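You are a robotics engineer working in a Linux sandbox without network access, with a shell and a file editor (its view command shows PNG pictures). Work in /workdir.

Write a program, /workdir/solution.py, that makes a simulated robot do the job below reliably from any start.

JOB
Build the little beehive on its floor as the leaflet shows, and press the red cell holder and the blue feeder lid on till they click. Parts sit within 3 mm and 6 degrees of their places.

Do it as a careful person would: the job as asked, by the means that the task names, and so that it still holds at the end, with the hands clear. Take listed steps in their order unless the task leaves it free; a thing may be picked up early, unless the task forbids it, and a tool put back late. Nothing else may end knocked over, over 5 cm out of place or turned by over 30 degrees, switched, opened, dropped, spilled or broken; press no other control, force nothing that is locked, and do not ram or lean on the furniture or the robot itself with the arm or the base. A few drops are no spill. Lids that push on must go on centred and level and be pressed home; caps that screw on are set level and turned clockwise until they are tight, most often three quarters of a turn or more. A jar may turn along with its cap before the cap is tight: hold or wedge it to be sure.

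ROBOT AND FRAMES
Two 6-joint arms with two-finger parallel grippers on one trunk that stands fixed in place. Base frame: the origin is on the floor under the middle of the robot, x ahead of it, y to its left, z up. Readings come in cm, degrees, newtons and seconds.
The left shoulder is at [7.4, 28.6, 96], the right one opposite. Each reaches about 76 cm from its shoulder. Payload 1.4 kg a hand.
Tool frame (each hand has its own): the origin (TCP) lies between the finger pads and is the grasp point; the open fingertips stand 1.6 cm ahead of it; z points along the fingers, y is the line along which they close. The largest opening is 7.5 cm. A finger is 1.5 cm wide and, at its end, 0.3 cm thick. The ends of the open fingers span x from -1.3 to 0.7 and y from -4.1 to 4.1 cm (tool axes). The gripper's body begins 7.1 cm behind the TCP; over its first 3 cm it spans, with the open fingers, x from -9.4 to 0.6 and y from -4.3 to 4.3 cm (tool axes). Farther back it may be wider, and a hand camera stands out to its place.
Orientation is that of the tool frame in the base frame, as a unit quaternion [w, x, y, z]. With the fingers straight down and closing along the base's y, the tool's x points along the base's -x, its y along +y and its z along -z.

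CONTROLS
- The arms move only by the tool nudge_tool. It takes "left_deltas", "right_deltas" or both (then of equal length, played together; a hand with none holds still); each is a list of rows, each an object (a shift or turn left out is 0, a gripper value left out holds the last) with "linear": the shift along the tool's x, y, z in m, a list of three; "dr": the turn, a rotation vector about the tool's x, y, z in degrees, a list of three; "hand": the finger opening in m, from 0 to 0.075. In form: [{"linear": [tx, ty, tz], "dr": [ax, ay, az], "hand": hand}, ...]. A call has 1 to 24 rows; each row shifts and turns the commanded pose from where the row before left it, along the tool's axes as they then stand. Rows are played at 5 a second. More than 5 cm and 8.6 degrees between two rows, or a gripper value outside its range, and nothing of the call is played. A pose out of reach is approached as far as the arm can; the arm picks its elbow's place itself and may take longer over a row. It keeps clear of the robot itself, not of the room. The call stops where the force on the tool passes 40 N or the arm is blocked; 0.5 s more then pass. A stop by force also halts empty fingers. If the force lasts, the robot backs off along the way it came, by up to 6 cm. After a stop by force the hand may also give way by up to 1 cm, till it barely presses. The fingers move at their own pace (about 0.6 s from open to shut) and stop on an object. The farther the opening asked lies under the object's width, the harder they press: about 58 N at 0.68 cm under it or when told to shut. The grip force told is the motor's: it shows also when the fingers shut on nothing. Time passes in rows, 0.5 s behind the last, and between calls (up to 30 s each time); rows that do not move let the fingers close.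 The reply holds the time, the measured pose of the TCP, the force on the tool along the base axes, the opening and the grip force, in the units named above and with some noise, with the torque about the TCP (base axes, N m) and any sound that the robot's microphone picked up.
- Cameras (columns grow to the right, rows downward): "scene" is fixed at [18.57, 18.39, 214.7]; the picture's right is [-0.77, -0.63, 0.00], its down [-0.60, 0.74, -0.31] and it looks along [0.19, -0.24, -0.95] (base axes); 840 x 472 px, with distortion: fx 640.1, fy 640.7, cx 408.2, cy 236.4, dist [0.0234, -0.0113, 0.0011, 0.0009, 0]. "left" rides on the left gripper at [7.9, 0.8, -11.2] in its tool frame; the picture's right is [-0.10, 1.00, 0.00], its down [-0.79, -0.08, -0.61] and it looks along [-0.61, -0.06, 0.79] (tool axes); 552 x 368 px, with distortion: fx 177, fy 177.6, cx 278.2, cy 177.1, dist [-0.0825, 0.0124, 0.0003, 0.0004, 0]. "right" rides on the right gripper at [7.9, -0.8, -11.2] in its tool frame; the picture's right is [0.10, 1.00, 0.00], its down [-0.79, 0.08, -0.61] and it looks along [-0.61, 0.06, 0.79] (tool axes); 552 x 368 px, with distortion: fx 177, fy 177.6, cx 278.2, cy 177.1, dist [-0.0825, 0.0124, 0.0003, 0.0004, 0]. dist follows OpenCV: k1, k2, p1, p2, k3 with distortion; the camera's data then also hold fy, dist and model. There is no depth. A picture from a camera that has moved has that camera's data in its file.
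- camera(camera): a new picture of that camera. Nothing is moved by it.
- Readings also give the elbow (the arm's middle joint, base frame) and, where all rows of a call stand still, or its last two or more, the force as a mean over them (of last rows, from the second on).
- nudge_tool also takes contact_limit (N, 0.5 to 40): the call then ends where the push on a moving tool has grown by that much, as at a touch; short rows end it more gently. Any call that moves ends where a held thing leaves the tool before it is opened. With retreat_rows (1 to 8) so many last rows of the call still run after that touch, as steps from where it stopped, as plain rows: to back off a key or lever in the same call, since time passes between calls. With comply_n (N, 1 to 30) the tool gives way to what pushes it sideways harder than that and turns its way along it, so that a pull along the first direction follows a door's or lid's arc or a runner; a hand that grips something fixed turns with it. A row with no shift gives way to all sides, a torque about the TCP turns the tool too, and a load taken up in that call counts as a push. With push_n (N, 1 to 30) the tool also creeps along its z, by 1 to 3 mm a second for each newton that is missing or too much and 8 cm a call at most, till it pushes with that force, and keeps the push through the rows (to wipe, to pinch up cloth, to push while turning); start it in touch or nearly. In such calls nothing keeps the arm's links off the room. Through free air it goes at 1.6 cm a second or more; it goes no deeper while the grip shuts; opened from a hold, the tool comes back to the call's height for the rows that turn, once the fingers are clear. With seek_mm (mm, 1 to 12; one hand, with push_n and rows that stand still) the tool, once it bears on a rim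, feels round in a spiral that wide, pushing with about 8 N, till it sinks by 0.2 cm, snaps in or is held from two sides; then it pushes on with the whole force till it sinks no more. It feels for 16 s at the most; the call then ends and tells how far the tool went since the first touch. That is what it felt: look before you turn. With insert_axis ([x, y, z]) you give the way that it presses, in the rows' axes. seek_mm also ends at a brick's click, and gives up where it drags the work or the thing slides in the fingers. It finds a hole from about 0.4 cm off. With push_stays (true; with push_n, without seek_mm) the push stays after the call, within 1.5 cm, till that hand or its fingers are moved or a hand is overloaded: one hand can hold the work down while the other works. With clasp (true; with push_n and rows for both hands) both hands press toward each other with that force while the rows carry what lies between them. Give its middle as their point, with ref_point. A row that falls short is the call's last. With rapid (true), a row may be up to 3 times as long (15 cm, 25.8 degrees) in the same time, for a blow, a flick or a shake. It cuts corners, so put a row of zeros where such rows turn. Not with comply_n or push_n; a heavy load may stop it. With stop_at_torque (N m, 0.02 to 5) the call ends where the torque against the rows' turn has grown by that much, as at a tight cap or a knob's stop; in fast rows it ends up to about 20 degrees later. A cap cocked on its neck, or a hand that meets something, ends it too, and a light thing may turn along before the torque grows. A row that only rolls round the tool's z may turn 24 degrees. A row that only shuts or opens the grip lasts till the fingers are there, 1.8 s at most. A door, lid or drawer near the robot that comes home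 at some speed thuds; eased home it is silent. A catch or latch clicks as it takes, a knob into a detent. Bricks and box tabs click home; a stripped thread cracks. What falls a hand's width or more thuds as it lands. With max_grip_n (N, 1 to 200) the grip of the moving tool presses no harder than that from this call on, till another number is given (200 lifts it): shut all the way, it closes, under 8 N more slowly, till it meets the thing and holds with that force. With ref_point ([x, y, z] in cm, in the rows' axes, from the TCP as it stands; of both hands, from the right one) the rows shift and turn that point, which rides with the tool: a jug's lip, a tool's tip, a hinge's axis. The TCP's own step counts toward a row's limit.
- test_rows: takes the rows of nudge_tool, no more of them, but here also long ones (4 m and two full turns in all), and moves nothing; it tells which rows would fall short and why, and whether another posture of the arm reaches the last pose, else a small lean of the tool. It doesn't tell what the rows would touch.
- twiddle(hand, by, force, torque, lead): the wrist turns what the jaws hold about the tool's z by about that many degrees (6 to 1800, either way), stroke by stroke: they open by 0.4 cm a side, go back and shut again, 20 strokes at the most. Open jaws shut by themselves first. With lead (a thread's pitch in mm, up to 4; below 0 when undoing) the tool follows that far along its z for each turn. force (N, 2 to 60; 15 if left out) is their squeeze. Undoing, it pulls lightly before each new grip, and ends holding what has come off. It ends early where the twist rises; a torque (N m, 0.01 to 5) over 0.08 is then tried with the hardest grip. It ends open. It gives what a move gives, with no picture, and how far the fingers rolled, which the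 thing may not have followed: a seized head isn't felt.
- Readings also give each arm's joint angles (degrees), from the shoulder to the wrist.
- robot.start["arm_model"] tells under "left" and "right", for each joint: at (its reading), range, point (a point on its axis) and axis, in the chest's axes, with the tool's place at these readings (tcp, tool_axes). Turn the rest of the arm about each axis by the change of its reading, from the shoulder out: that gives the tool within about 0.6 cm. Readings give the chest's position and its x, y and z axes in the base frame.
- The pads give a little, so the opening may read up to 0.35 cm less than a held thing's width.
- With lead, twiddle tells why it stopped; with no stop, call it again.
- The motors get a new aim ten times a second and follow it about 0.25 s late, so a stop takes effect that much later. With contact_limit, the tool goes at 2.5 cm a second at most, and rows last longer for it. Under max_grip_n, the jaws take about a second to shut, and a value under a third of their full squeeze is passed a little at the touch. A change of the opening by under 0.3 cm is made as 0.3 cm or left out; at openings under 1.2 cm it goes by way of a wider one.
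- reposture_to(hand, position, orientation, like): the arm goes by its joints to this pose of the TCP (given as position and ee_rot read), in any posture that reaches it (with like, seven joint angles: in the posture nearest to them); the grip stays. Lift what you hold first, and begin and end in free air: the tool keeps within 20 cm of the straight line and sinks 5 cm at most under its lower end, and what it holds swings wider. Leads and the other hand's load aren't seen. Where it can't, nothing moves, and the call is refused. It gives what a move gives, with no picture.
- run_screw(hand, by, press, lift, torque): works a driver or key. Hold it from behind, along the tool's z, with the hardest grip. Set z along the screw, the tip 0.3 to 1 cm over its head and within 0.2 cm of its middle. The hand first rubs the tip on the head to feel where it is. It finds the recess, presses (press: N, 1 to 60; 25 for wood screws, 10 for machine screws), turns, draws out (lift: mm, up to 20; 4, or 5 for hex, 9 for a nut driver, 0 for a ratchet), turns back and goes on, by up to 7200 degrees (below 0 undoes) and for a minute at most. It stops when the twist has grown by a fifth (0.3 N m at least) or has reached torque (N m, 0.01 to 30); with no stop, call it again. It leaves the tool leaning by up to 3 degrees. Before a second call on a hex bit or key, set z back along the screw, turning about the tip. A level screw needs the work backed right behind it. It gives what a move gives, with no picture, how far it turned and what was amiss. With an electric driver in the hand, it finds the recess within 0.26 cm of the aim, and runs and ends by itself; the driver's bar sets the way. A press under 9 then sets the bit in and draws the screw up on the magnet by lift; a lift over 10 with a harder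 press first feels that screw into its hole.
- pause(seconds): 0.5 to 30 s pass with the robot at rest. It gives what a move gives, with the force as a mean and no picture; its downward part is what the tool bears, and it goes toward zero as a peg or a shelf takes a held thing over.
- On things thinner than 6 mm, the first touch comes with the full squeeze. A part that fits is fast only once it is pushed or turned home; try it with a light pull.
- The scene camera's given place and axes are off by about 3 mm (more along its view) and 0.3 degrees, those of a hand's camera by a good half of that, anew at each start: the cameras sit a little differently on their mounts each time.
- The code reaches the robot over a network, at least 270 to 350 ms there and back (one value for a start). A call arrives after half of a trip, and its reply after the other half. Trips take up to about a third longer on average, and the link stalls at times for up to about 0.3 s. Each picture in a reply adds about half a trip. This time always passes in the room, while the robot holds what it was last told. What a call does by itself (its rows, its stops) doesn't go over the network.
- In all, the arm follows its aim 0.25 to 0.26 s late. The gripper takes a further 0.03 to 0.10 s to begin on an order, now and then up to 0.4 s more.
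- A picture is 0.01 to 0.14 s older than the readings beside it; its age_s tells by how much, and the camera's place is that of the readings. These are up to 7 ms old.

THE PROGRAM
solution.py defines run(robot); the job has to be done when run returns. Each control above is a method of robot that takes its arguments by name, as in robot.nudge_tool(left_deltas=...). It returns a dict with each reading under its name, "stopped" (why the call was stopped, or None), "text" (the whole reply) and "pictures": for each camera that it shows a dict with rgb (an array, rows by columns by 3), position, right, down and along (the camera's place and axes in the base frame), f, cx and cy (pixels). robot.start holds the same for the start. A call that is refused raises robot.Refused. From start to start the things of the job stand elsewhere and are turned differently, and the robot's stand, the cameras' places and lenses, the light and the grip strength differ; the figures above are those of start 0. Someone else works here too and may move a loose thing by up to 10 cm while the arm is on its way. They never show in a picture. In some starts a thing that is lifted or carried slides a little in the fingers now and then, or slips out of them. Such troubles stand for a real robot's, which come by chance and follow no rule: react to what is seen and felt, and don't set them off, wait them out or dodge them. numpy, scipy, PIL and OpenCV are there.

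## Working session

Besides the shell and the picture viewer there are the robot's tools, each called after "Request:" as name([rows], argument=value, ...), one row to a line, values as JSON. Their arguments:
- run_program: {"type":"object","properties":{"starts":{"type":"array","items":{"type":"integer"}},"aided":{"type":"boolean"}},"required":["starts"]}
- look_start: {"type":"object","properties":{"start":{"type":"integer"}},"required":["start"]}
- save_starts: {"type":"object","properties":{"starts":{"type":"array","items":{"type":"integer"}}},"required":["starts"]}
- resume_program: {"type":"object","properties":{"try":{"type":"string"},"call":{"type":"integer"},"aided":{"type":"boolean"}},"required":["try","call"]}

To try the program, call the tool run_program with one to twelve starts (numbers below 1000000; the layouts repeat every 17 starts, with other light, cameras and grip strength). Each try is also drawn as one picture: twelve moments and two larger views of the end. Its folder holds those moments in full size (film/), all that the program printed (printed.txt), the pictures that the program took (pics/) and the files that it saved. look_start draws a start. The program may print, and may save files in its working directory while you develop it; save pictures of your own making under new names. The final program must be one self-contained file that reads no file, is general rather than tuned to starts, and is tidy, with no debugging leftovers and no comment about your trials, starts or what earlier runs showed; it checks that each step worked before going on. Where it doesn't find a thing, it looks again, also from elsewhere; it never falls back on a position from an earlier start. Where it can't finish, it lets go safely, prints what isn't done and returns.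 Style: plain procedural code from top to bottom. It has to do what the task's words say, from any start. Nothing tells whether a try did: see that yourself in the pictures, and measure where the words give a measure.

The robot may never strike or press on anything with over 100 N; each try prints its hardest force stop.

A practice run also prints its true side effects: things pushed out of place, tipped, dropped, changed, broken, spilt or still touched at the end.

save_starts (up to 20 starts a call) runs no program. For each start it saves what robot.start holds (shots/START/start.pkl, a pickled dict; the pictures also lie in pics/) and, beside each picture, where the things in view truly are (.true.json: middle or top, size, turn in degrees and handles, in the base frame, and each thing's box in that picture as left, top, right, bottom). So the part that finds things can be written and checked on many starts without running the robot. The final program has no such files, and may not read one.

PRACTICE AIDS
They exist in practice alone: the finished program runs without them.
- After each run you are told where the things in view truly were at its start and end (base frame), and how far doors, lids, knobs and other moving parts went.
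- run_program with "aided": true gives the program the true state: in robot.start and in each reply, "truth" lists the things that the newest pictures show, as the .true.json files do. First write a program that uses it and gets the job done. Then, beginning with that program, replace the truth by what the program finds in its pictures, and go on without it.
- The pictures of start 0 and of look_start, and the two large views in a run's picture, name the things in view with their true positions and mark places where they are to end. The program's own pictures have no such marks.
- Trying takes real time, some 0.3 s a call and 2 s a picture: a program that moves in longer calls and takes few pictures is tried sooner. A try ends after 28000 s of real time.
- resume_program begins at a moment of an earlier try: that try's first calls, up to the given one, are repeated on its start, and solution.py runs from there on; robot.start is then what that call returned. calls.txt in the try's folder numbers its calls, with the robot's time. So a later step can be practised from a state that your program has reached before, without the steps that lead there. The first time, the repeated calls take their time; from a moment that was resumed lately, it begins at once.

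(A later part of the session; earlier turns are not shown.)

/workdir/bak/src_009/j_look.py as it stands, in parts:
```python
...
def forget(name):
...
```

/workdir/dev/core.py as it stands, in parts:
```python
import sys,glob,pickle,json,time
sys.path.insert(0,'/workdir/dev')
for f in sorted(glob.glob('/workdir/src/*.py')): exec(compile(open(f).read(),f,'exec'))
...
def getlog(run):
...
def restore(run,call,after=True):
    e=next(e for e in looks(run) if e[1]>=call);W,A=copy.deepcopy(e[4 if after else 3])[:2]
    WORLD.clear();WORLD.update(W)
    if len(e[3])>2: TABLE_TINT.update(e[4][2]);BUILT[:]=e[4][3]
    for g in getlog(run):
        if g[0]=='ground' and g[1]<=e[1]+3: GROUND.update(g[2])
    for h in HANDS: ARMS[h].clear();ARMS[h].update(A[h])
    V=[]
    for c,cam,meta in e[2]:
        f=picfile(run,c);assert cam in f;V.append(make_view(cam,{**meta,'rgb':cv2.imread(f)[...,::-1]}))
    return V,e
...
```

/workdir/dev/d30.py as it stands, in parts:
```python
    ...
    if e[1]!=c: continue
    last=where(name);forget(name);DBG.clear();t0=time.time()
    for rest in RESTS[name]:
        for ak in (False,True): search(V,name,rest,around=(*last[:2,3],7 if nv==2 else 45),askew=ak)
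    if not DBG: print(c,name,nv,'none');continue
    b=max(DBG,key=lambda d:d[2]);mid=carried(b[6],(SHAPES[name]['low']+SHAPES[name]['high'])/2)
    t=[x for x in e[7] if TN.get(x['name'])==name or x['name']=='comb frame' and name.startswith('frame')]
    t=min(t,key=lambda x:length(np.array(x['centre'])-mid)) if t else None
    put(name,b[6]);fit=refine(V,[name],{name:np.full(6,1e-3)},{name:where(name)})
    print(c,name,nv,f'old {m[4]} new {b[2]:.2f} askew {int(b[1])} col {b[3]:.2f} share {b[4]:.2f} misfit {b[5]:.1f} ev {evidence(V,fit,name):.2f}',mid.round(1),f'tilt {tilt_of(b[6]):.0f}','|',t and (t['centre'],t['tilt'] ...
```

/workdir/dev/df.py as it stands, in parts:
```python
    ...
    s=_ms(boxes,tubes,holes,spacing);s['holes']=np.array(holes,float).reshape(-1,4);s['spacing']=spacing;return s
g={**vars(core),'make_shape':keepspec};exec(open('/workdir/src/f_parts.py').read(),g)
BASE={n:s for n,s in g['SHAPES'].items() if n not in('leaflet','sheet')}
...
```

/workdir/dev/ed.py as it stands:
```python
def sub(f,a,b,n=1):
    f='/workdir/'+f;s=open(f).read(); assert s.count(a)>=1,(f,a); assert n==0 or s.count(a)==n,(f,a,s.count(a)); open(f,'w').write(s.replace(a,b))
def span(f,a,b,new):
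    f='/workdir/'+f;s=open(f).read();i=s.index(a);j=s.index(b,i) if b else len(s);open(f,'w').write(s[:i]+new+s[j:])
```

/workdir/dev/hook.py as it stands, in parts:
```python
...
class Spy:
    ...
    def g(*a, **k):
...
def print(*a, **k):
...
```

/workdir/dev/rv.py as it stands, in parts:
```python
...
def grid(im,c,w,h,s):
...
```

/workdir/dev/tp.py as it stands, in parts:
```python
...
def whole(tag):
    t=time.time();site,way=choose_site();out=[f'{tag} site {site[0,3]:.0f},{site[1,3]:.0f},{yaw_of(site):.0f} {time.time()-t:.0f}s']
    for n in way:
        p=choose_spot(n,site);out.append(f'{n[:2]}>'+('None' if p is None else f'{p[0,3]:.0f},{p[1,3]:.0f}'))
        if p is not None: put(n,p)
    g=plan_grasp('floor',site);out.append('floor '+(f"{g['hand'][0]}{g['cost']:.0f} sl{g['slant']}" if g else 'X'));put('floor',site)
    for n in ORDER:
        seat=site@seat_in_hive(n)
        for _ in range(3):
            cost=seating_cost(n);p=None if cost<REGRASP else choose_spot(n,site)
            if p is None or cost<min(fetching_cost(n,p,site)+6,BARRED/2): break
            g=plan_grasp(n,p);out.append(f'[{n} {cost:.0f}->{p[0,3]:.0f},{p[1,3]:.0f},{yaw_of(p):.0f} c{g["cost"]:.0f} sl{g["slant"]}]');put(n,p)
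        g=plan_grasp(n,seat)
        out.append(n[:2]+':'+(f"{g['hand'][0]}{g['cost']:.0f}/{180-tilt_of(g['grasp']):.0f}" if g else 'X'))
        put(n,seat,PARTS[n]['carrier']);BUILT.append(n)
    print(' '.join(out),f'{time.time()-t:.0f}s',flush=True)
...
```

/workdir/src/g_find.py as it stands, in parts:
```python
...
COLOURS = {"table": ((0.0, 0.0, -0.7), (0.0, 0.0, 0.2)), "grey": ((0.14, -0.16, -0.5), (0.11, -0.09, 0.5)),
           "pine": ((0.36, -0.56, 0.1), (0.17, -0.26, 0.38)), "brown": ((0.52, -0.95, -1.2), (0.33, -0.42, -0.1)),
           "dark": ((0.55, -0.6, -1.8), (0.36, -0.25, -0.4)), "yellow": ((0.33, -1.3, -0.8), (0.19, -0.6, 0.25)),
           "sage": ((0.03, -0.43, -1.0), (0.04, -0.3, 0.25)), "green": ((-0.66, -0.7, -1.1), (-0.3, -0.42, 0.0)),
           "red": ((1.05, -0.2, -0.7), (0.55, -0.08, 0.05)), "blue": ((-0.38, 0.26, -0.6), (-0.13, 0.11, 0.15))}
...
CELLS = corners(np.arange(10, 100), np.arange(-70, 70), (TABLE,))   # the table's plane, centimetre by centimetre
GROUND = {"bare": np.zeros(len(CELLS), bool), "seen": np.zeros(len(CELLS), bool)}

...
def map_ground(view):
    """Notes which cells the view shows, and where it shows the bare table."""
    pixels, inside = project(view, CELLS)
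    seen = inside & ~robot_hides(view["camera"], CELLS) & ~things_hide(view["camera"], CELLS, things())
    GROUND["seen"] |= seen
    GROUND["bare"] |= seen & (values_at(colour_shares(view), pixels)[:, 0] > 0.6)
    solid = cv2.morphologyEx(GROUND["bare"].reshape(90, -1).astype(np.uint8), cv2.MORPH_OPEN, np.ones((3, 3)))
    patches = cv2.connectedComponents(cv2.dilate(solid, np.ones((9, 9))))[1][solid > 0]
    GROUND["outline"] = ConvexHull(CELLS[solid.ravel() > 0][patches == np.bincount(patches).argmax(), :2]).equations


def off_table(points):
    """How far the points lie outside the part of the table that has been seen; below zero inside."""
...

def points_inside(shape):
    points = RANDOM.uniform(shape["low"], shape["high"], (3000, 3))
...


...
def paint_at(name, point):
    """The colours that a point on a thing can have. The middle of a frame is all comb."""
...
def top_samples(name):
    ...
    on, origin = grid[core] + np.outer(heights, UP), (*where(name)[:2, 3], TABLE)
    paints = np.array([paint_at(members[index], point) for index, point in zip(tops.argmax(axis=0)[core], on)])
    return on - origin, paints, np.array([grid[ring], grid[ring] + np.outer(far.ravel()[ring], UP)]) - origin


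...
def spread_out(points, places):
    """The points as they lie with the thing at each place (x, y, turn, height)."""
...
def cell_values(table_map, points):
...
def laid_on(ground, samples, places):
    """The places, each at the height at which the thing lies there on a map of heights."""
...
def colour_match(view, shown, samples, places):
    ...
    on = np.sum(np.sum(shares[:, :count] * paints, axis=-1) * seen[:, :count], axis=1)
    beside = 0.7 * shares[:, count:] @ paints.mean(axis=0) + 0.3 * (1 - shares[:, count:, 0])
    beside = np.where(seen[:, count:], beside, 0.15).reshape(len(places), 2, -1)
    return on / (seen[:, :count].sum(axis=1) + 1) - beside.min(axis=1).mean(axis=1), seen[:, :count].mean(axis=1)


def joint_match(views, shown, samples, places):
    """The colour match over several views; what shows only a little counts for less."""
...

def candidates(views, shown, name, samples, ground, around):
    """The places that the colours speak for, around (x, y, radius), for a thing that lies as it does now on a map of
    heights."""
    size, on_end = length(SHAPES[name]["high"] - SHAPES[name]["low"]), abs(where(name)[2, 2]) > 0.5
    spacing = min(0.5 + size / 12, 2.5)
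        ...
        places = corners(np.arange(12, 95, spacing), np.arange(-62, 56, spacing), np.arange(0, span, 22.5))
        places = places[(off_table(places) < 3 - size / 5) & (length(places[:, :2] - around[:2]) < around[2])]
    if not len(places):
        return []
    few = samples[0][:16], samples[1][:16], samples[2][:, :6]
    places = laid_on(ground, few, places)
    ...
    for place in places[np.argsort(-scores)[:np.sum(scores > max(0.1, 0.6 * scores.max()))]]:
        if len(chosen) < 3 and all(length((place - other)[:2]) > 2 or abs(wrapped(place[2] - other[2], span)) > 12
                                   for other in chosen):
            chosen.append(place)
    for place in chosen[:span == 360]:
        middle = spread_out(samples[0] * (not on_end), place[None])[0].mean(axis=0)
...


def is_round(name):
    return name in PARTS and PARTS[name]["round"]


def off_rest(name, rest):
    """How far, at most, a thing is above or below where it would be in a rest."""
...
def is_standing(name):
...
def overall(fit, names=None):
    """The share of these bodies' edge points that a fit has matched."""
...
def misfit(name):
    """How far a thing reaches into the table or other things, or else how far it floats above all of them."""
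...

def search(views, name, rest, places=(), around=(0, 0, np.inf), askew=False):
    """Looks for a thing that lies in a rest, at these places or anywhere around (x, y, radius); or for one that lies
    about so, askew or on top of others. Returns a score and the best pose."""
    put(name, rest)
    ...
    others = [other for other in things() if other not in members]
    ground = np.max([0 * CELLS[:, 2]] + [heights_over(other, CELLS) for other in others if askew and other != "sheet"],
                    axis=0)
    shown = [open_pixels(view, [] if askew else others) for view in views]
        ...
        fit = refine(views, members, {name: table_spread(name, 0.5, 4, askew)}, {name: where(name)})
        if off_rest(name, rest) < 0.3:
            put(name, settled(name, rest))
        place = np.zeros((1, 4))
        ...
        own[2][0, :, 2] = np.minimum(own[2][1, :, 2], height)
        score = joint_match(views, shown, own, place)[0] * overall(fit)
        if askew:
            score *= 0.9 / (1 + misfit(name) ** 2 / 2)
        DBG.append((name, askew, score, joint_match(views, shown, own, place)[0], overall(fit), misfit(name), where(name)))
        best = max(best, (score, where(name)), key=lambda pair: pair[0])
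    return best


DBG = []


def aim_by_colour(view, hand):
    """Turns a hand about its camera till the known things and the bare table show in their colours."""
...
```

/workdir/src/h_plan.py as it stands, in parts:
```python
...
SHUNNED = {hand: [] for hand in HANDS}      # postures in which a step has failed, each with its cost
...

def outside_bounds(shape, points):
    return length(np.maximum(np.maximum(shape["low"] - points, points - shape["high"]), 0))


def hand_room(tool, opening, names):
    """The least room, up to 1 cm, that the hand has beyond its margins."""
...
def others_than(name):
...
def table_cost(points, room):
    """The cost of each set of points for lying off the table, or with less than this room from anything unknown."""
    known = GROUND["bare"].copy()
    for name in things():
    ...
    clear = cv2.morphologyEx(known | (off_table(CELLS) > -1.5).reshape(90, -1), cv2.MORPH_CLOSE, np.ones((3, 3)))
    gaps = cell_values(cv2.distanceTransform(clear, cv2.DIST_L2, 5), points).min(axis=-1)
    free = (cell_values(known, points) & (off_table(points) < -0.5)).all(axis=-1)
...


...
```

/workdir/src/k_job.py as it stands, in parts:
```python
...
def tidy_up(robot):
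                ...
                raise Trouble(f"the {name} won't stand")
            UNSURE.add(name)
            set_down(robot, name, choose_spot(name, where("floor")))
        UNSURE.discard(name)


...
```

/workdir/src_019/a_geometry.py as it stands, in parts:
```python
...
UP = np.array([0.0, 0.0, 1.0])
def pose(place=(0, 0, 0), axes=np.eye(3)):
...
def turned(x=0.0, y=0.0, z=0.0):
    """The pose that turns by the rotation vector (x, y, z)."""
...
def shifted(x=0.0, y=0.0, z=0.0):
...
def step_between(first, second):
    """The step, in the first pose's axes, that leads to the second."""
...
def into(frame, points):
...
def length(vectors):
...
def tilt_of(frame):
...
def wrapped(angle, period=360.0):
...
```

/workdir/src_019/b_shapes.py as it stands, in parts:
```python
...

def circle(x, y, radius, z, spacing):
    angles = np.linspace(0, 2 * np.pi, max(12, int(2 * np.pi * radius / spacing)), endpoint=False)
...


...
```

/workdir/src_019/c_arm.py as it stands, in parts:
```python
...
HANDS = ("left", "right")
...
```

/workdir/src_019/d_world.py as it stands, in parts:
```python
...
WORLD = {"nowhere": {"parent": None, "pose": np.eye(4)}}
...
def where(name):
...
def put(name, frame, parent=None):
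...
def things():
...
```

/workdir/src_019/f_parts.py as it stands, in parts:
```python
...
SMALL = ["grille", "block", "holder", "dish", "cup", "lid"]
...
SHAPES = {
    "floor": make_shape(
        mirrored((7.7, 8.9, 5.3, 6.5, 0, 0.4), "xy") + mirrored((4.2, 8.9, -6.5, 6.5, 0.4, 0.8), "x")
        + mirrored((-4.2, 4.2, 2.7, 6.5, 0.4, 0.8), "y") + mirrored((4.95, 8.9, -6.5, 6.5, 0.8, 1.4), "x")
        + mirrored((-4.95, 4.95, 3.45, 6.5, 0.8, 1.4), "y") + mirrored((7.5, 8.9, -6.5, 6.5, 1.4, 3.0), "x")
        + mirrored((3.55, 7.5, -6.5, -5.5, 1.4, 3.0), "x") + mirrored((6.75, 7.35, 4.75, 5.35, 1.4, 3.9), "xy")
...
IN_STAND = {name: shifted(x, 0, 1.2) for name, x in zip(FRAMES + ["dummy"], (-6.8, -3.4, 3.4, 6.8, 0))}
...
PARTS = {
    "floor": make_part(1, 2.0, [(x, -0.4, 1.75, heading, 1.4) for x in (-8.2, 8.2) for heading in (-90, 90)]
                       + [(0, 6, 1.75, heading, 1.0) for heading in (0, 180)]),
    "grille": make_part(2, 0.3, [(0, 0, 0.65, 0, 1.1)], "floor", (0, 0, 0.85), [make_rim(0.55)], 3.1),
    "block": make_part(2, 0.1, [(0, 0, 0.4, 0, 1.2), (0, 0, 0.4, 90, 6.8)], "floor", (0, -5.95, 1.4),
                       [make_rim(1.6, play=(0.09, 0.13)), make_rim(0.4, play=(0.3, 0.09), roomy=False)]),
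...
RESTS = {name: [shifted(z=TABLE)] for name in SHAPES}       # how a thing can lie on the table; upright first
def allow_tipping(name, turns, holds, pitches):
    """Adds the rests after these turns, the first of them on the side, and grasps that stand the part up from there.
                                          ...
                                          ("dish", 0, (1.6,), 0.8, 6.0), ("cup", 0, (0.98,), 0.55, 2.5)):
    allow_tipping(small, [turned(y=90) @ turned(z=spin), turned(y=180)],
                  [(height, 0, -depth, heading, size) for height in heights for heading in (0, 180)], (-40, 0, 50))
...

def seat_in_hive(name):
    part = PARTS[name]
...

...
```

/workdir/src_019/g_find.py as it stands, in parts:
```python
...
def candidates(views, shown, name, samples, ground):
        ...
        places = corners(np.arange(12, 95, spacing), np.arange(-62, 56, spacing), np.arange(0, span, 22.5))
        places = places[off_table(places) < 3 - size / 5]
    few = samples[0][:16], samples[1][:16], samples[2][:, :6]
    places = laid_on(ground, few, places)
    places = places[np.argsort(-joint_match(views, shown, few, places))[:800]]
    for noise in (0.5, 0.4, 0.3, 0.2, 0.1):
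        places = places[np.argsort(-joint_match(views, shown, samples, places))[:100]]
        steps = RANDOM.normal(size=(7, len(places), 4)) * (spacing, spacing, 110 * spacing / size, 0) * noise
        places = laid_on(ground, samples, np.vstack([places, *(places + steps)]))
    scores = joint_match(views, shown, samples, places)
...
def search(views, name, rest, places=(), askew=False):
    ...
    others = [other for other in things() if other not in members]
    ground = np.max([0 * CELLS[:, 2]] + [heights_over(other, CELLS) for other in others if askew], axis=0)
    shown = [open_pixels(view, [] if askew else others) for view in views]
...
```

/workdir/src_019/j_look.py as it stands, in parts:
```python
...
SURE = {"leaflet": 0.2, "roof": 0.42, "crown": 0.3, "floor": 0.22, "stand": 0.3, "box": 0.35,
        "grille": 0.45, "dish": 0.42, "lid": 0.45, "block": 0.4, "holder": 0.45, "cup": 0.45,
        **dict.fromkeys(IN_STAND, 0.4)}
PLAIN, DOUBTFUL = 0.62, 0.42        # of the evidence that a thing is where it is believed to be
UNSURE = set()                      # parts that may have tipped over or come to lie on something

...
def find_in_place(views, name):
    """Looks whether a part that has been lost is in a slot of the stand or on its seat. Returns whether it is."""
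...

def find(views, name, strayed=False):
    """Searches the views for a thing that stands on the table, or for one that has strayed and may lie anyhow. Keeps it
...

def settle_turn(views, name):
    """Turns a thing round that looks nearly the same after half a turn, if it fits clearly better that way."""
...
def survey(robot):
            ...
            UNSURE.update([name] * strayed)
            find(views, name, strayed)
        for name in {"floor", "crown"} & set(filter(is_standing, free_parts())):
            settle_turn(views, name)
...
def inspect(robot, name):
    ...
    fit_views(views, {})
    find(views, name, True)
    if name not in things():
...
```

```bash
cd /workdir && export OMP_NUM_THREADS=1 OPENBLAS_NUM_THREADS=1; python - <<'E'
import sys; sys.path.insert(0,'dev')
from ed import *
sub('src/g_find.py','''GROUND = {"bare": np.zeros(len(CELLS), bool), "seen": np.zeros(len(CELLS), bool)}''',
 '''GROUND = {"bare": np.zeros(len(CELLS), bool), "ours": np.zeros(len(CELLS), bool)}     # ours: bare, or once under a part''')
sub('src/g_find.py','''    """Notes which cells the view shows, and where it shows the bare table."""''','''    """Notes where the view shows the bare table."""''')
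sub('src/g_find.py','''    GROUND["seen"] |= seen
''','')
sub('src/g_find.py','''def points_inside(shape):''','''def known_cells(names):
    """The cells that have shown the bare table or lie by these things."""
    known = GROUND["bare"].copy()
    for name in names:
        known |= outside_bounds(SHAPES[name], into(where(name), CELLS)) < 2.5 + SHAPES[name]["high"][2] / 3
    return cv2.morphologyEx(known.reshape(90, -1).astype(np.uint8), cv2.MORPH_CLOSE, np.ones((2, 2))).ravel() > 0


def points_inside(shape):''')
span('src/h_plan.py','''    known = GROUND["bare"].copy()''','''    gaps = cell_values(cv2.dist''','''    known = known_cells(things())
    clear = (known | (off_table(CELLS) > -1.5)).reshape(90, -1).astype(np.uint8)
    clear = cv2.morphologyEx(clear, cv2.MORPH_CLOSE, np.ones((3, 3)))
''')
sub('src/h_plan.py','''def outside_bounds(shape, points):
    return length(np.maximum(np.maximum(shape["low"] - points, points - shape["high"]), 0))


''','')
sub('src/b_shapes.py','''def circle(x, y''','''def outside_bounds(shape, points):
    return length(np.maximum(np.maximum(shape["low"] - points, points - shape["high"]), 0))


def circle(x, y''')
sub('src/g_find.py','''    paints = np.array([paint_at(members[index], point) for index, point in zip(tops.argmax(axis=0)[core], on)])
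    return on - origin, paints, np.array([grid[ring], grid[ring] + np.outer(far.ravel()[ring], UP)]) - origin
''','''    paints = [paint_at(members[index], point) for index, point in zip(tops.argmax(axis=0)[core], on)]
    beside = np.array([grid[ring], grid[ring] + np.outer(far.ravel()[ring], UP)])
    return on - origin, np.reshape(paints, (-1, len(COLOURS))), beside - origin
''')
sub('src/g_find.py','''    beside = 0.7 * shares[:, count:] @ paints.mean(axis=0) + 0.3''','''    beside = 0.7 * shares[:, count:] @ paints.sum(axis=0) / max(count, 1) + 0.3''')
sub('src/g_find.py','''    return on / (seen[:, :count].sum(axis=1) + 1) - beside.min(axis=1).mean(axis=1), seen[:, :count].mean(axis=1)''',
'''    showing = seen[:, :count].sum(axis=1)
    return on / (showing + 1) - beside.min(axis=1).mean(axis=1), showing / max(count, 1)''')
sub('src/g_find.py','def candidates(views, shown, name, samples, ground, around):\n    """The places that the colours speak for, around (x, y, radius), for a thing that lies as it does now on a map of\n    heights."""',
 'def candidates(views, shown, name, samples, ground, area):\n    """The places that the colours speak for, for a thing that lies as it does now on a map of heights; within an area\n    of cells, if one is given."""')
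sub('src/g_find.py','''        places = places[(off_table(places) < 3 - size / 5) & (length(places[:, :2] - around[:2]) < around[2])]
''','''        places = places[off_table(places) < 3 - size / 5 if area is None else cell_values(area, places)]
''')
sub('src/g_find.py','''    if not len(places):
        return []
''','''    if not len(places):
        return []
''')
sub('src/g_find.py','''        if len(chosen) < 3 and all(length((place - other)[:2]) > 2 or abs(wrapped(place[2] - other[2], span)) > 12
                                   for other in chosen):
            chosen.append(place)
    for place in chosen[:span == 360]:''','''        alike = [length((place - other)[:2]) < 2 and abs(wrapped(place[2] - other[2], span)) < 12 for other in chosen]
        if len(chosen) < (3 if area is None else 5) and not any(alike):
            chosen.append(place)
    for place in chosen[:(span == 360) * (1 if area is None else 2)]:''')
sub('src/g_find.py','''def search(views, name, rest, places=(), around=(0, 0, np.inf), askew=False):
    """Looks for a thing that lies in a rest, at these places or anywhere around (x, y, radius); or for one that lies
    about so, askew or on top of others. Returns a score and the best pose."""''','''def search(views, name, rest, places=(), area=None, askew=False):
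    """Looks for a thing that lies in a rest, at these places, in an area or all over the table; or for one that lies
    about so, askew or on top of others. Returns a score and the best pose."""''')
sub('src/g_find.py','''for other in others if askew and other != "sheet"],
                    axis=0)''','''for other in others if askew], axis=0)''')
sub('src/g_find.py','candidates(views, shown, name, samples, ground, around):\n        put','candidates(views, shown, name, samples, ground, area):\n        put')
span('src/j_look.py','def find(views, name, strayed=False):','def settle_turn','''def find(views, name, within=None):
    """Searches the views for a thing that stands on the table, or for one that has strayed within some distance and may
    lie anyhow. Keeps it where it fits best, if that is well enough."""
    if name in PARTS and find_in_place(views, name):
        return 1.0
    last = where(name)
    if within is None:
        score, frame = search(views, name, RESTS[name][0])
    else:
        area = GROUND["ours"] & (length((CELLS - last[:3, 3])[:, :2]) < within)
        found = [search(views, name, rest, area=area, askew=askew) for rest in RESTS[name] for askew in (False, True)]
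        found.append(search(views, name, shifted(*-last[:2, 3]) @ last, [(*last[:2, 3], 0, 0)], askew=True))
        score, frame = max(((score * (1.4 if tilt_of(frame) < 45 else 1.3), frame) for score, frame in found),
                           key=lambda pair: pair[0])
    put(name, *((frame, None) if score > SURE[name] else (last, "nowhere")))
    return score


''')
sub('src/j_look.py','''            find(views, name, strayed)
''','''            find(views, name, 50 if strayed else None)
        GROUND["ours"] |= known_cells(others_than("leaflet"))
''')
sub('src/j_look.py','find(views, name, True)','find(views, name, 8)')
sub('src/f_parts.py','''    allow_tipping(small, [turned(y=90) @ turned(z=spin), turned(y=180)],''','''    allow_tipping(small, [turned(y=90) @ turned(z=spin), turned(y=180)][:1 if small == "cup" else 2],''')
E
grep -n '"seen"' src/*.py dev/*.py | head; python - <<'E'
import sys; sys.path.insert(0,'/workdir/dev')
from ed import *
sub('dev/core.py',"if g[0]=='ground' and g[1]<=e[1]+3: GROUND.update(g[2])","""if g[0]=='ground' and g[1]<=e[1]+3:
            GROUND.update(g[2])
    if 'outline' in GROUND and 'seen' in GROUND:
        now=dict(WORLD);g=next(g for g in getlog(run) if g[0]=='ground');WORLD.update(g[3][0]);GROUND['ours']=known_cells(others_than('leaflet'));WORLD.update(now)""")
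span('dev/d30.py',"    last=where(name)","    b=max(","""    last=where(name);forget(name);DBG.clear();t0=time.time()
    if last[0,3]>75 or abs(last[1,3])>48: continue
    sc=find(V,name,8 if nv==2 else 50);got=name in things()
    if not DBG: print(c,name,nv,'none',sc);continue
    fac=lambda d:d[2]*(1.4 if tilt_of(d[6])<45 else 1.3)
""")
sub('dev/d30.py',"b=max(DBG,key=lambda d:d[2]);","b=max(DBG,key=fac);sec=max([fac(d) for d in DBG if abs(tilt_of(d[6])-tilt_of(b[6]))>40]+[0]);")
sub('dev/d30.py',"new {b[2]:.2f}","{got} {sc:.2f} sec {sec:.2f}")
E
cd dev; (python d30.py 019_start4 > /tmp/a.txt 2>&1 &) ; python d30.py 019_start1 > /tmp/b.txt 2>&1; python d30.py 019_start9 > /tmp/c.txt 2>&1; cat /tmp/a.txt; echo; cat /tmp/b.txt; echo; cat /tmp/c.txt
```

```text
39 dish 3 old 0.23 False 0.38 sec 0.36 askew 1 col 0.62 share 0.53 misfit 0.5 ev 0.52 [31.  -2.3 75.2] tilt 9 | ([37.8, -16.5, 75.7], 14) 6s
39 frame 1 3 old 0.34 False 0.37 sec 0.36 askew 0 col 0.69 share 0.38 misfit 0.0 ev 0.45 [83.4 15.8 77.8] tilt 0 | ([41.7, -19.7, 76.2], 64) 4s
46 dish 3 old 0.26 True 0.52 sec 0.37 askew 0 col 0.65 share 0.57 misfit 0.4 ev 0.58 [ 37.6 -15.4  75.5] tilt 0 | ([37.8, -16.5, 75.7], 14) 6s
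53 dish 3 old 0.40 True 0.56 sec 0.45 askew 0 col 0.75 share 0.53 misfit 0.4 ev 0.55 [ 37.7 -15.7  75.5] tilt 0 | ([37.8, -16.5, 75.7], 14) 7s
59 frame 1 2 old 0.43 True 0.52 sec 0.38 askew 1 col 0.51 share 0.89 misfit 0.2 ev 0.90 [ 41.3 -18.7  76.2] tilt 63 | ([41.7, -19.7, 76.2], 64) 6s
72 frame 1 3 old 0.38 False 0.40 sec 0.24 askew 0 col 0.55 share 0.56 misfit 0.0 ev 0.54 [54.  45.  74.7] tilt 88 | ([41.7, -19.7, 76.2], 64) 5s
113 dish 3 old 0.69 True 0.98 sec 0.55 askew 0 col 0.78 share 0.90 misfit 0.0 ev 0.90 [ 35.8 -15.4  75.5] tilt 0 | ([36.1, -16.3, 75.5], 0) 7s
133 frame 1 2 old 0.71 True 0.79 sec 0.44 askew 0 col 0.78 share 0.78 misfit 0.1 ev 0.79 [ 41.9 -14.2  74.7] tilt 88 | ([42.3, -15.2, 74.7], 88) 3s
168 frame 1 2 old 0.24 True 0.88 sec 0.06 askew 0 col 0.81 share 0.78 misfit 0.0 ev 0.78 [30.2 30.1 77.8] tilt 0 | ([30.9, 29.3, 77.8], 0) 3s
205 holder 2 old 0.87 True 1.23 sec 0.64 askew 0 col 0.92 share 0.96 misfit 0.0 ev 0.95 [ 43.9 -11.7  75. ] tilt 0 | ([44.2, -12.7, 75.0], 0) 4s
211 dish 2 old 0.74 True 1.02 sec 0.68 askew 0 col 0.83 share 0.88 misfit 0.0 ev 0.88 [ 34.5 -15.4  75.5] tilt 0 | ([34.8, -16.3, 75.5], 0) 5s
227 cup 2 old 0.87 True 1.22 sec 0.62 askew 0 col 0.90 share 0.97 misfit 0.0 ev 0.96 [46.1  5.3 74.9] tilt 0 | ([46.6, 4.2, 74.9], 0) 3s
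/workdir/src/g_find.py:172: RuntimeWarning: Mean of empty slice.
  return on / (showing + 1) - beside.min(axis=1).mean(axis=1), showing / max(count, 1)
numpy/_core/_methods.py:136: RuntimeWarning: invalid value encountered in divide
  ret = um.true_divide(
252 dummy 3 old 0.34 False 0.38 sec 0.25 askew 0 col 0.51 share 0.57 misfit 0.4 ev 0.59 [35.3  1.8 74.7] tilt 88 | ([35.5, 1.3, 75.3], 90) 6s
258 dummy 2 old 0.45 False 0.36 sec 0.26 askew 0 col 0.59 share 0.47 misfit 0.4 ev 0.50 [36.4  5.2 74.7] tilt 88 | ([35.5, 1.3, 75.3], 90) 3s
313 dummy 2 old 0.29 False 0.39 sec 0.19 askew 0 col 0.53 share 0.57 misfit 0.5 ev 0.57 [29.3 -8.7 74.7] tilt 88 | ([29.8, -9.5, 75.9], 73) 4s
323 dummy 3 old 0.26 True 0.48 sec 0.23 askew 1 col 0.52 share 0.80 misfit 0.1 ev 0.81 [29.7 -8.4 75.7] tilt 72 | ([29.8, -9.5, 75.9], 73) 6s
330 dummy 3 old 0.39 True 0.52 sec 0.22 askew 1 col 0.63 share 0.71 misfit 0.2 ev 0.69 [29.4 -8.5 75.8] tilt 73 | ([29.8, -9.5, 75.9], 73) 5s
336 dummy 2 old 0.38 True 0.63 sec 0.29 askew 1 col 0.65 share 0.84 misfit 0.2 ev 0.84 [29.5 -8.7 75.9] tilt 73 | ([29.8, -9.5, 75.9], 73) 4s
362 block 3 old 0.66 True 0.85 sec 0.48 askew 0 col 0.74 share 0.89 misfit 0.0 ev 0.89 [39.4 -8.1 74.6] tilt 90 | ([39.8, -9.2, 74.6], 90) 6s
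369 block 2 old 0.78 True 1.02 sec 0.64 askew 0 col 0.93 share 0.84 misfit 0.0 ev 0.84 [39.5 -8.3 74.6] tilt 90 | ([39.8, -9.2, 74.6], 90) 3s
394 block 2 old 0.82 True 1.06 sec 0.64 askew 0 col 0.93 share 0.87 misfit 0.0 ev 0.88 [39.4 -8.3 74.6] tilt 90 | ([39.8, -9.2, 74.6], 90) 3s
417 block 2 old 0.80 True 1.05 sec 0.65 askew 0 col 0.93 share 0.88 misfit 0.0 ev 0.87 [39.4 -8.3 74.6] tilt 90 | ([39.8, -9.2, 74.6], 90) 3s
458 dummy 3 old 0.31 True 0.41 sec 0.31 askew 1 col 0.44 share 0.80 misfit 0.1 ev 0.80 [28.7 -8.4 75.7] tilt 75 | ([29.2, -9.1, 75.5], 74) 5s
465 block 2 old 0.83 True 1.08 sec 0.64 askew 0 col 0.93 share 0.90 misfit 0.0 ev 0.90 [39.4 -8.2 74.6] tilt 90 | ([39.8, -9.2, 74.6], 90) 3s
515 grille 3 old 0.16 False 0.22 sec 0.00 askew 0 col 0.44 share 0.35 misfit 0.0 ev 0.38 [74.3 -4.5 74.8] tilt 0 | ([34.0, -4.7, 74.8], 0) 3s

/workdir/src/g_find.py:172: RuntimeWarning: Mean of empty slice.
  return on / (showing + 1) - beside.min(axis=1).mean(axis=1), showing / max(count, 1)
numpy/_core/_methods.py:136: RuntimeWarning: invalid value encountered in divide
  ret = um.true_divide(
39 dummy 3 old 0.28 True 0.41 sec 0.30 askew 0 col 0.44 share 0.73 misfit 0.0 ev 0.72 [25.7  8.2 74.7] tilt 88 | ([61.8, -34.6, 0.7], 87) 4s
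46 dummy 3 old 0.30 False 0.38 sec 0.18 askew 0 col 0.66 share 0.41 misfit 0.0 ev 0.45 [ 52.3 -35.2  77.8] tilt 0 | None 5s
53 dummy 3 old 0.23 False 0.30 sec 0.30 askew 1 col 0.38 share 0.78 misfit 0.6 ev 0.80 [26.4 -5.5 74.3] tilt 90 | None 4s
60 dummy 3 old 0.34 False 0.28 sec 0.16 askew 1 col 0.48 share 0.51 misfit 0.5 ev 0.52 [56.6  3.7 78.5] tilt 4 | None 4s
66 dummy 2 old 0.29 False 0.19 sec 0.01 askew 1 col 0.41 share 0.36 misfit 0.1 ev 0.40 [49.6  8.3 78.3] tilt 7 | None 4s
82 dummy 2 old 0.43 False 0.09 sec 0.00 askew 1 col 0.15 share 0.68 misfit 0.8 ev 0.70 [26.2 28.2 76.5] tilt 83 | None 1s
119 holder 2 old 0.94 True 1.32 sec 0.75 askew 0 col 0.96 share 0.98 misfit 0.0 ev 0.97 [46.4  3.2 75. ] tilt 0 | ([46.2, 2.9, 75.0], 0) 4s
156 cup 2 old 0.89 True 1.24 sec 0.67 askew 0 col 0.94 share 0.94 misfit 0.0 ev 0.95 [ 50.1 -26.   74.9] tilt 0 | ([50.0, -26.2, 74.9], 0) 3s
173 cup 2 old 0.92 True 1.28 sec 1.06 askew 0 col 0.94 share 0.97 misfit 0.0 ev 0.97 [ 50.1 -25.9  74.9] tilt 0 | ([50.0, -26.2, 74.9], 0) 3s
190 cup 2 old 0.91 True 1.27 sec 1.07 askew 0 col 0.95 share 0.96 misfit 0.0 ev 0.96 [ 50.2 -26.   74.9] tilt 0 | ([50.0, -26.2, 74.9], 0) 3s
196 dummy 2 old 0.31 False 0.12 sec 0.00 askew 1 col 0.51 share 0.57 misfit 2.1 ev 0.61 [52.  17.1 76.3] tilt 8 | None 4s
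235 dummy 2 old 0.29 False 0.02 sec 0.00 askew 1 col 0.10 share 0.60 misfit 1.9 ev 0.61 [27.4 29.2 74. ] tilt 84 | None 1s
261 frame 2 2 old 0.30 True 0.81 sec 0.13 askew 0 col 0.78 share 0.74 misfit 0.0 ev 0.75 [ 42.2 -38.   77.8] tilt 0 | ([42.0, -38.2, 77.8], 0) 3s
271 frame 2 3 old 0.36 True 0.89 sec 0.07 askew 0 col 0.73 share 0.87 misfit 0.0 ev 0.87 [ 42.2 -38.   77.8] tilt 0 | ([42.0, -38.2, 77.8], 0) 5s
300 dish 3 old 0.55 True 0.75 sec 0.42 askew 0 col 0.69 share 0.84 misfit 0.0 ev 0.85 [38.7 -9.  75.5] tilt 180 | ([38.5, -9.3, 75.5], 180) 6s
307 dish 2 old 0.58 True 0.75 sec 0.34 askew 0 col 0.72 share 0.81 misfit 0.0 ev 0.82 [38.7 -9.  75.5] tilt 180 | ([38.5, -9.3, 75.5], 180) 5s
336 dish 2 old 0.42 True 0.62 sec 0.25 askew 0 col 0.59 share 0.81 misfit 0.0 ev 0.80 [38.4 38.3 77. ] tilt 90 | ([38.1, 38.0, 77.0], 90) 5s
368 frame 2 3 old 0.32 False 0.28 sec 0.23 askew 0 col 0.67 share 0.30 misfit 0.0 ev 0.33 [50.5 43.4 77.8] tilt 0 | ([40.1, -19.6, 79.0], 0) 5s
409 lid 3 old 0.17 False 0.11 sec 0.00 askew 1 col 0.18 share 0.73 misfit 1.0 ev 0.69 [41.5 17.5 74.8] tilt 21 | ([39.4, 18.1, 76.6], 23) 2s
416 lid 3 old 0.34 True 0.69 sec 0.00 askew 1 col 0.60 share 0.91 misfit 0.0 ev 0.91 [39.7 18.4 76.7] tilt 22 | ([39.4, 18.1, 76.6], 23) 2s

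41 frame 4 3 old 0.36 False 0.38 sec 0.02 askew 0 col 0.72 share 0.38 misfit 0.0 ev 0.44 [88.9  1.  77.8] tilt 0 | ([38.5, -26.5, 79.0], 0) 5s
64 frame 4 3 old 0.31 False 0.39 sec 0.31 askew 0 col 0.89 share 0.31 misfit 0.0 ev 0.36 [89.1  4.2 77.8] tilt 0 | ([38.5, -26.5, 79.0], 0) 4s
81 frame 4 3 old 0.38 False 0.37 sec 0.26 askew 0 col 0.85 share 0.31 misfit 0.0 ev 0.34 [88.3  7.2 77.8] tilt 0 | ([38.5, -26.5, 79.0], 0) 5s
133 frame 4 3 old 0.36 False 0.30 sec 0.22 askew 0 col 0.54 share 0.43 misfit 0.0 ev 0.44 [50.2 54.7 74.7] tilt 88 | ([38.5, -26.5, 79.0], 0) 5s
/workdir/src/g_find.py:172: RuntimeWarning: Mean of empty slice.
  return on / (showing + 1) - beside.min(axis=1).mean(axis=1), showing / max(count, 1)
numpy/_core/_methods.py:136: RuntimeWarning: invalid value encountered in divide
  ret = um.true_divide(
161 block 2 old 0.86 True 1.21 sec 1.01 askew 0 col 0.92 share 0.94 misfit 0.0 ev 0.95 [35.9 -9.9 74.8] tilt 0 | ([35.9, -10.5, 74.8], 0) 3s
189 holder 3 old 0.50 True 0.65 sec 0.52 askew 1 col 0.59 share 0.95 misfit 0.0 ev 0.94 [32.6 12.3 76.2] tilt 94 | ([32.7, 11.7, 76.2], 94) 7s
196 holder 2 old 0.39 True 0.48 sec 0.42 askew 1 col 0.56 share 0.74 misfit 0.0 ev 0.78 [32.7 12.2 76.2] tilt 94 | ([32.7, 11.7, 76.2], 94) 3s
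227 holder 2 old 0.72 True 0.94 sec 0.81 askew 1 col 0.89 share 0.90 misfit 0.0 ev 0.79 [42.  29.3 75.4] tilt 90 | ([42.0, 28.8, 75.4], 94) 4s
255 holder 2 old 0.81 True 1.15 sec 0.58 askew 0 col 0.88 share 0.94 misfit 0.0 ev 0.93 [67.3 40.1 75. ] tilt 0 | ([67.2, 39.6, 75.0], 0) 4s
```

```bash
cd /workdir && export OMP_NUM_THREADS=1 OPENBLAS_NUM_THREADS=1; python - <<'E'
import sys; sys.path.insert(0,'dev')
from ed import *
sub('src/g_find.py','''        places = places[off_table(places) < 3 - size / 5 if area is None else cell_values(area, places)]
    if not len(places):
        return []
    few = samples[0][:16], samples[1][:16], samples[2][:, :6]
    places = laid_on(ground, few, places)
''','''        places = places[off_table(places) < 3 - size / 5]
    few = samples[0][:16], samples[1][:16], samples[2][:, :6]
    places = laid_on(ground, few, places)
    if area is not None:
        places = places[cell_values(area, spread_out(few[0], places)).mean(axis=1) > 0.8]
    if not len(places):
        return []
''')
sub('src/g_find.py','''    return on / (showing + 1) - beside.min(axis=1).mean(axis=1), showing / max(count, 1)''',
'''    return on / (showing + 1) - beside.min(axis=1).sum(axis=1) / max(ring.shape[1], 1), showing / max(count, 1)''')
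sub('src/g_find.py','''        if off_rest(name, rest) < 0.3:
''','''        if off_rest(name, rest) < 0.25 + size_of(name) / 50:
''')
sub('src/g_find.py','''    size, on_end = length(SHAPES[name]["high"] - SHAPES[name]["low"]), abs(where(name)[2, 2]) > 0.5''','''    size, on_end = size_of(name), abs(where(name)[2, 2]) > 0.5''')
sub('src/g_find.py','''def is_round(name):
    return name in PARTS and PARTS[name]["round"]


''','')
sub('src/f_parts.py','''def seat_in_hive(name):''','''def size_of(name):
    return length(SHAPES[name]["high"] - SHAPES[name]["low"])


def is_round(name):
    return name in PARTS and PARTS[name]["round"]


def seat_in_hive(name):''')
sub('src/j_look.py','''        area = GROUND["ours"] & (length((CELLS - last[:3, 3])[:, :2]) < within)
''','''        near = length((CELLS - last[:3, 3])[:, :2]) < within + size_of(name) / 2
        area = GROUND["ours"] & near & (CELLS[:, 0] < FARTHEST)
''')
sub('src/j_look.py','''UNSURE = set() ''','''FARTHEST = 75.0                     # ahead of the robot, at which a part can still be fetched
UNSURE = set() ''')
sub('src/j_look.py','**dict.fromkeys(IN_STAND, 0.4)}','**dict.fromkeys(IN_STAND, 0.36)}')
E
cd dev; (python d30.py 019_start4 "dummy,frame 1,dish" > /tmp/a.txt 2>&1 &) ; python d30.py 019_start1 "dummy,frame 2,lid" > /tmp/b.txt 2>&1; python d30.py 019_start9 "frame 4,holder" > /tmp/c.txt 2>&1; cat /tmp/a.txt; echo; cat /tmp/b.txt; echo; cat /tmp/c.txt; cat mock.py
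```

```text
39 dish 3 old 0.23 False 0.34 sec 0.33 askew 1 col 0.52 share 0.56 misfit 0.0 ev 0.56 [ 30.5 -10.1  77.1] tilt 61 | ([37.8, -16.5, 75.7], 14) 7s
39 frame 1 3 old 0.34 True 0.40 sec 0.35 askew 0 col 0.61 share 0.50 misfit 0.3 ev 0.51 [ 42.  -17.8  74.7] tilt 88 | ([41.7, -19.7, 76.2], 64) 5s
46 dish 3 old 0.26 True 0.49 sec 0.40 askew 0 col 0.66 share 0.53 misfit 0.4 ev 0.54 [ 37.5 -15.4  75.5] tilt 0 | ([37.8, -16.5, 75.7], 14) 7s
53 dish 3 old 0.40 True 0.55 sec 0.45 askew 0 col 0.72 share 0.55 misfit 0.4 ev 0.55 [ 37.7 -15.7  75.5] tilt 0 | ([37.8, -16.5, 75.7], 14) 7s
59 frame 1 2 old 0.43 True 0.47 sec 0.42 askew 1 col 0.46 share 0.89 misfit 0.2 ev 0.88 [ 41.3 -18.7  76.2] tilt 63 | ([41.7, -19.7, 76.2], 64) 6s
72 frame 1 3 old 0.38 False 0.36 sec 0.30 askew 0 col 0.63 share 0.41 misfit 0.3 ev 0.47 [ 34.9 -25.5  77.8] tilt 0 | ([36.7, -28.5, 79.0], 0) 5s
113 dish 3 old 0.69 True 0.94 sec 0.59 askew 0 col 0.75 share 0.90 misfit 0.0 ev 0.90 [ 35.8 -15.4  75.5] tilt 0 | ([36.1, -16.3, 75.5], 0) 6s
133 frame 1 2 old 0.71 True 0.82 sec 0.41 askew 0 col 0.80 share 0.79 misfit 0.2 ev 0.80 [ 41.9 -14.2  74.7] tilt 88 | ([42.3, -15.2, 74.7], 88) 4s
168 frame 1 2 old 0.24 True 0.87 sec 0.05 askew 0 col 0.81 share 0.77 misfit 0.0 ev 0.78 [30.2 30.1 77.8] tilt 0 | ([30.9, 29.3, 77.8], 0) 4s
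211 dish 2 old 0.74 True 1.04 sec 0.65 askew 0 col 0.85 share 0.87 misfit 0.0 ev 0.87 [ 34.5 -15.4  75.5] tilt 0 | ([34.8, -16.3, 75.5], 0) 5s
252 dummy 3 old 0.34 False 0.35 sec 0.18 askew 0 col 0.47 share 0.57 misfit 0.4 ev 0.59 [35.2  1.8 74.7] tilt 88 | ([35.5, 1.3, 75.3], 90) 5s
258 dummy 2 old 0.45 True 0.56 sec 0.30 askew 1 col 0.63 share 0.76 misfit 0.0 ev 0.79 [35.2  2.3 75.4] tilt 88 | ([35.5, 1.3, 75.3], 90) 4s
313 dummy 2 old 0.29 False 0.33 sec 0.19 askew 0 col 0.46 share 0.55 misfit 0.5 ev 0.55 [29.3 -8.7 74.7] tilt 88 | ([29.8, -9.5, 75.9], 73) 4s
323 dummy 3 old 0.26 True 0.48 sec 0.25 askew 1 col 0.51 share 0.80 misfit 0.1 ev 0.81 [29.7 -8.4 75.7] tilt 72 | ([29.8, -9.5, 75.9], 73) 5s
330 dummy 3 old 0.39 True 0.50 sec 0.23 askew 1 col 0.60 share 0.71 misfit 0.2 ev 0.68 [29.4 -8.5 75.8] tilt 73 | ([29.8, -9.5, 75.9], 73) 4s
336 dummy 2 old 0.38 True 0.62 sec 0.32 askew 1 col 0.64 share 0.84 misfit 0.2 ev 0.84 [29.5 -8.7 75.9] tilt 73 | ([29.8, -9.5, 75.9], 73) 4s
458 dummy 3 old 0.31 True 0.44 sec 0.22 askew 1 col 0.49 share 0.78 misfit 0.1 ev 0.80 [28.7 -8.4 75.7] tilt 75 | ([29.2, -9.1, 75.5], 74) 5s

39 dummy 3 old 0.28 False 0.21 sec 0.07 askew 0 col 0.40 share 0.37 misfit 0.1 ev 0.45 [ 72.7 -40.7  77.8] tilt 0 | ([61.8, -34.6, 0.7], 87) 5s
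46 dummy 3 old 0.30 True 0.38 sec 0.09 askew 0 col 0.65 share 0.42 misfit 0.0 ev 0.44 [ 52.9 -35.4  77.8] tilt 0 | None 5s
53 dummy 3 old 0.23 False 0.30 sec 0.11 askew 1 col 0.50 share 0.48 misfit 0.0 ev 0.53 [ 44.2 -38.5  86.3] tilt 3 | None 4s
60 dummy 3 old 0.34 False 0.23 sec 0.10 askew 1 col 0.39 share 0.52 misfit 0.4 ev 0.51 [56.   3.8 78.5] tilt 8 | None 4s
66 dummy 2 old 0.29 False 0.25 sec 0.08 askew 0 col 0.28 share 0.63 misfit 0.3 ev 0.68 [32.5 22.7 77.8] tilt 0 | None 3s
82 dummy 2 old 0.43 False 0.17 sec 0.04 askew 0 col 0.22 share 0.59 misfit 0.0 ev 0.60 [26.4 32.9 74.7] tilt 88 | None 4s
196 dummy 2 old 0.31 False 0.26 sec 0.01 askew 0 col 0.49 share 0.38 misfit 0.2 ev 0.41 [32.4 14.6 77.8] tilt 0 | None 4s
235 dummy 2 old 0.29 False 0.07 sec 0.04 askew 1 col 0.14 share 0.52 misfit 0.6 ev 0.53 [26.4 34.1 75. ] tilt 90 | None 4s
261 frame 2 2 old 0.30 True 0.80 sec 0.10 askew 0 col 0.77 share 0.74 misfit 0.0 ev 0.75 [ 42.2 -38.   77.8] tilt 0 | ([42.0, -38.2, 77.8], 0) 3s
271 frame 2 3 old 0.36 True 0.88 sec 0.12 askew 0 col 0.74 share 0.86 misfit 0.0 ev 0.88 [ 42.2 -38.   77.8] tilt 0 | ([42.0, -38.2, 77.8], 0) 6s
368 frame 2 3 old 0.32 True 0.43 sec 0.22 askew 0 col 0.67 share 0.46 misfit 0.4 ev 0.50 [ 35.9 -32.9  77.8] tilt 0 | ([40.5, -33.2, 79.0], 0) 6s
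409 lid 3 old 0.17 False 0.10 sec 0.00 askew 1 col 0.17 share 0.67 misfit 0.9 ev 0.66 [41.5 17.5 74.8] tilt 19 | ([39.4, 18.1, 76.6], 23) 2s
416 lid 3 old 0.34 True 0.70 sec 0.00 askew 1 col 0.62 share 0.90 misfit 0.0 ev 0.91 [39.7 18.4 76.7] tilt 22 | ([39.4, 18.1, 76.6], 23) 2s

41 frame 4 3 old 0.36 False 0.24 sec 0.03 askew 1 col 0.44 share 0.43 misfit 0.1 ev 0.45 [40.   4.  78.3] tilt 5 | ([38.5, -26.5, 79.0], 0) 6s
64 frame 4 3 old 0.31 False 0.31 sec 0.21 askew 1 col 0.67 share 0.41 misfit 0.4 ev 0.42 [38.1  4.6 77.8] tilt 6 | ([38.5, -26.5, 79.0], 0) 5s
81 frame 4 3 old 0.38 False 0.26 sec 0.21 askew 0 col 0.59 share 0.31 misfit 0.0 ev 0.33 [42.2 44.  77.8] tilt 0 | ([38.5, -26.5, 79.0], 0) 5s
133 frame 4 3 old 0.36 True 0.40 sec 0.23 askew 1 col 0.67 share 0.48 misfit 0.2 ev 0.47 [35.3  4.1 78. ] tilt 5 | ([38.5, -26.5, 79.0], 0) 5s
189 holder 3 old 0.50 True 0.65 sec 0.52 askew 1 col 0.59 share 0.95 misfit 0.0 ev 0.94 [32.6 12.3 76.2] tilt 94 | ([32.7, 11.7, 76.2], 94) 6s
196 holder 2 old 0.39 True 0.48 sec 0.43 askew 1 col 0.55 share 0.75 misfit 0.0 ev 0.75 [32.7 12.2 76.2] tilt 94 | ([32.7, 11.7, 76.2], 94) 3s
227 holder 2 old 0.72 True 0.94 sec 0.79 askew 1 col 0.90 share 0.90 misfit 0.0 ev 0.79 [42.  29.3 75.4] tilt 90 | ([42.0, 28.8, 75.4], 94) 4s
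255 holder 2 old 0.81 True 1.08 sec 0.45 askew 0 col 0.87 share 0.88 misfit 0.0 ev 0.89 [67.3 40.1 75. ] tilt 0 | ([67.2, 39.6, 75.0], 0) 4s
import sys,os,pickle,json
sys.path.insert(0,'/workdir/dev');os.chdir('/tmp')
import core
exec(compile(open('/workdir/solution.py').read(),'solution.py','exec'))
s=int(sys.argv[1]);st,log=pickle.load(open(f'/workdir/runs/008_start{s}/log.pkl','rb'));P=log[1][1]
class R:
    Refused=KeyError
    def __init__(q): q.start=st;q.T={h:read_tool(st,h) for h in HANDS};q.o={h:7.5 for h in HANDS};q.t=0
    def rep(q):
        r={'stopped':None,'text':'t: click'*any(f.name=='press_home' for f in traceback.extract_stack()),'t':q.t,'chest position':[0,0,96],'chest axes':np.eye(3)}
        for h in HANDS:
            T=q.T[h];j=joints_for(h,T);side=1 if h=='right' else -1
            r.update({h+'_position':T[:3,3],h+'_ee_rot':np.roll(Rotation.from_matrix(T[:3,:3]).as_quat(),1),h+'_opening':q.o[h],h+'_contact_force':0,h+'_grasp_force':0,h+'_joint angles':np.insert(j*[side,1,1,1,side,side]+[0,0,0,0,90,0],2,0)})
        return r
    def nudge_tool(q,**k):
        for h in HANDS:
            rows=k.get(h+'_deltas',[]);assert len(rows)<=24
            for row in rows:
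                assert length(np.array(row['linear']))<=.05 and length(np.array(row['dr']))<=8.6,row
                q.T[h]=q.T[h]@stepped(np.r_[np.array(row['linear'])*100,row['dr']]);q.t+=.2
                if 'hand' in row: q.o[h]=row['hand']*100 or W[0]
        q.t+=.85;return q.rep()
    def test_rows(q,**k):
        assert all(len(v)<=24 for v in k.values());return {'text':''}
    def reposture_to(q,**k): return q.rep()
    def camera(q,camera): q.t+=.5;return {'pictures':{camera:P[camera]}}
W=[0];_pg=plan_grasp
def plan_grasp(n,g):
    p=_pg(n,g)
    if p: W[0]=p['width']
    return p
_sv=survey
def survey(r,n,l=1):
    global fit_views
    SURVEY[:]=[(15,-25,110,75,0,0)];_sv(r,n);print(missing_things());f=fit_views
    def fit_views(v,sp,b=1):
        a=_state();fit=f(v,sp);WORLD.update(a[0]);[ARMS[h].update(a[1][h]) for h in HANDS];return fit
    globals()['evidence']=lambda *a:1
DEV['max']=1
SLACK*=0.01;SAG*=0
_run(Spy(R()));print(DEV['call'],DEV['t'])
```

```bash
cd /workdir && export OMP_NUM_THREADS=1 OPENBLAS_NUM_THREADS=1; python - <<'E'
import sys; sys.path.insert(0,'dev')
from ed import *
span('src/g_find.py','''        score = joint_match(views, shown, own, place)[0] * overall(fit)''','''        best = max(best''','''        score = joint_match(views, shown, own, place)[0] * overall(fit)
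        if area is not None:
            score *= (0.7 + overall(fit)) * (1 if tilt_of(rest) < 45 else 0.93)
        if askew:
            score *= 0.9 / (1 + misfit(name) ** 2 / 2)
''')
sub('src/g_find.py','''DBG = []


''','')
sub('src/g_find.py','''    """Looks for a thing that lies in a rest, at these places, in an area or all over the table; or for one that lies
    about so, askew or on top of others. Returns a score and the best pose."""''','''    """Looks for a thing that lies in a rest, or about so, askew or on top of others; at these places or all over the
    table. One that has strayed is kept to an area, and its edges count for more. Returns a score and the best pose."""''')
span('src/j_look.py','''        found.append(search(''','''    put(name, *((frame, None)''','''        found.append(search(views, name, shifted(*-last[:2, 3]) @ last, [(*last[:2, 3], 0, 0)], area, True))
        score, frame = max(found, key=lambda pair: pair[0])
''')
E
cat > /tmp/t7.py <<'E'
import sys; sys.path.insert(0,'/workdir/dev')
from core import *
# inspect-like search for big parts and small ones in ordinary two-hand views
for run,c,names in (('019_start4',369,['block','grille','crown','floor','holder','dish']),('019_start9',196,['crown','roof','lid']),('019_start1',156,['box','cup','floor'])):
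    for n in names:
        V,e=restore(run,c)
        if n not in things(): put(n,where(n))
        was=where(n);forget(n);t=time.time();s=find(V,n,8);print(run,n,f'{s:.2f}',n in things(),step_between(was,where(n)),is_standing(n),f'{time.time()-t:.0f}s')
E
python /tmp/t7.py; ./mk.sh dev/e10.py
```

```text
019_start4 block 1.12 True [ 0.09  0.   -0.11 -0.    0.35  0.  ] False 3s
019_start4 grille 0.88 True [-0.34 -0.   -0.   -0.   -0.   -0.01] True 2s
019_start4 crown 0.14 False [0. 0. 0. 0. 0. 0.] True 2s
019_start4 floor 0.64 True [ 0.01 -0.    0.   -0.   -0.    0.04] True 4s
019_start4 holder 1.55 True [ 0.   -0.    0.    0.   -0.    2.09] True 4s
019_start4 dish 0.79 True [  0.55  -0.01   0.24  -1.85 -16.34  13.73] False 5s
019_start9 crown 0.59 True [ 0.   -0.   -0.   -0.    0.   -0.02] True 3s
019_start9 roof 0.17 False [0. 0. 0. 0. 0. 0.] True 2s
019_start9 lid 0.82 True [ -0.01  -0.02  -0.     0.    -0.   -37.08] True 1s
019_start1 box 0.96 True [ 0. -0. -0.  0.  0. -0.] True 2s
019_start1 cup 1.44 True [  0.03   0.04   0.    -0.     0.   -18.39] True 3s
019_start1 floor 0.44 True [ -0.    -0.04   0.     0.    -0.   179.77] True 2s
2325 solution.py
```

```bash
cd /workdir && python - <<'E'
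import sys; sys.path.insert(0,'dev')
from ed import *
sub('src/k_job.py','''            UNSURE.add(name)
            for hand in HANDS:
                SHUNNED''','''            UNSURE.update({name} & set(SMALL))
            for hand in HANDS:
                SHUNNED''')
E
./mk.sh dev/e10.py; cp -r src src_020
```

```text
2325 solution.py
```

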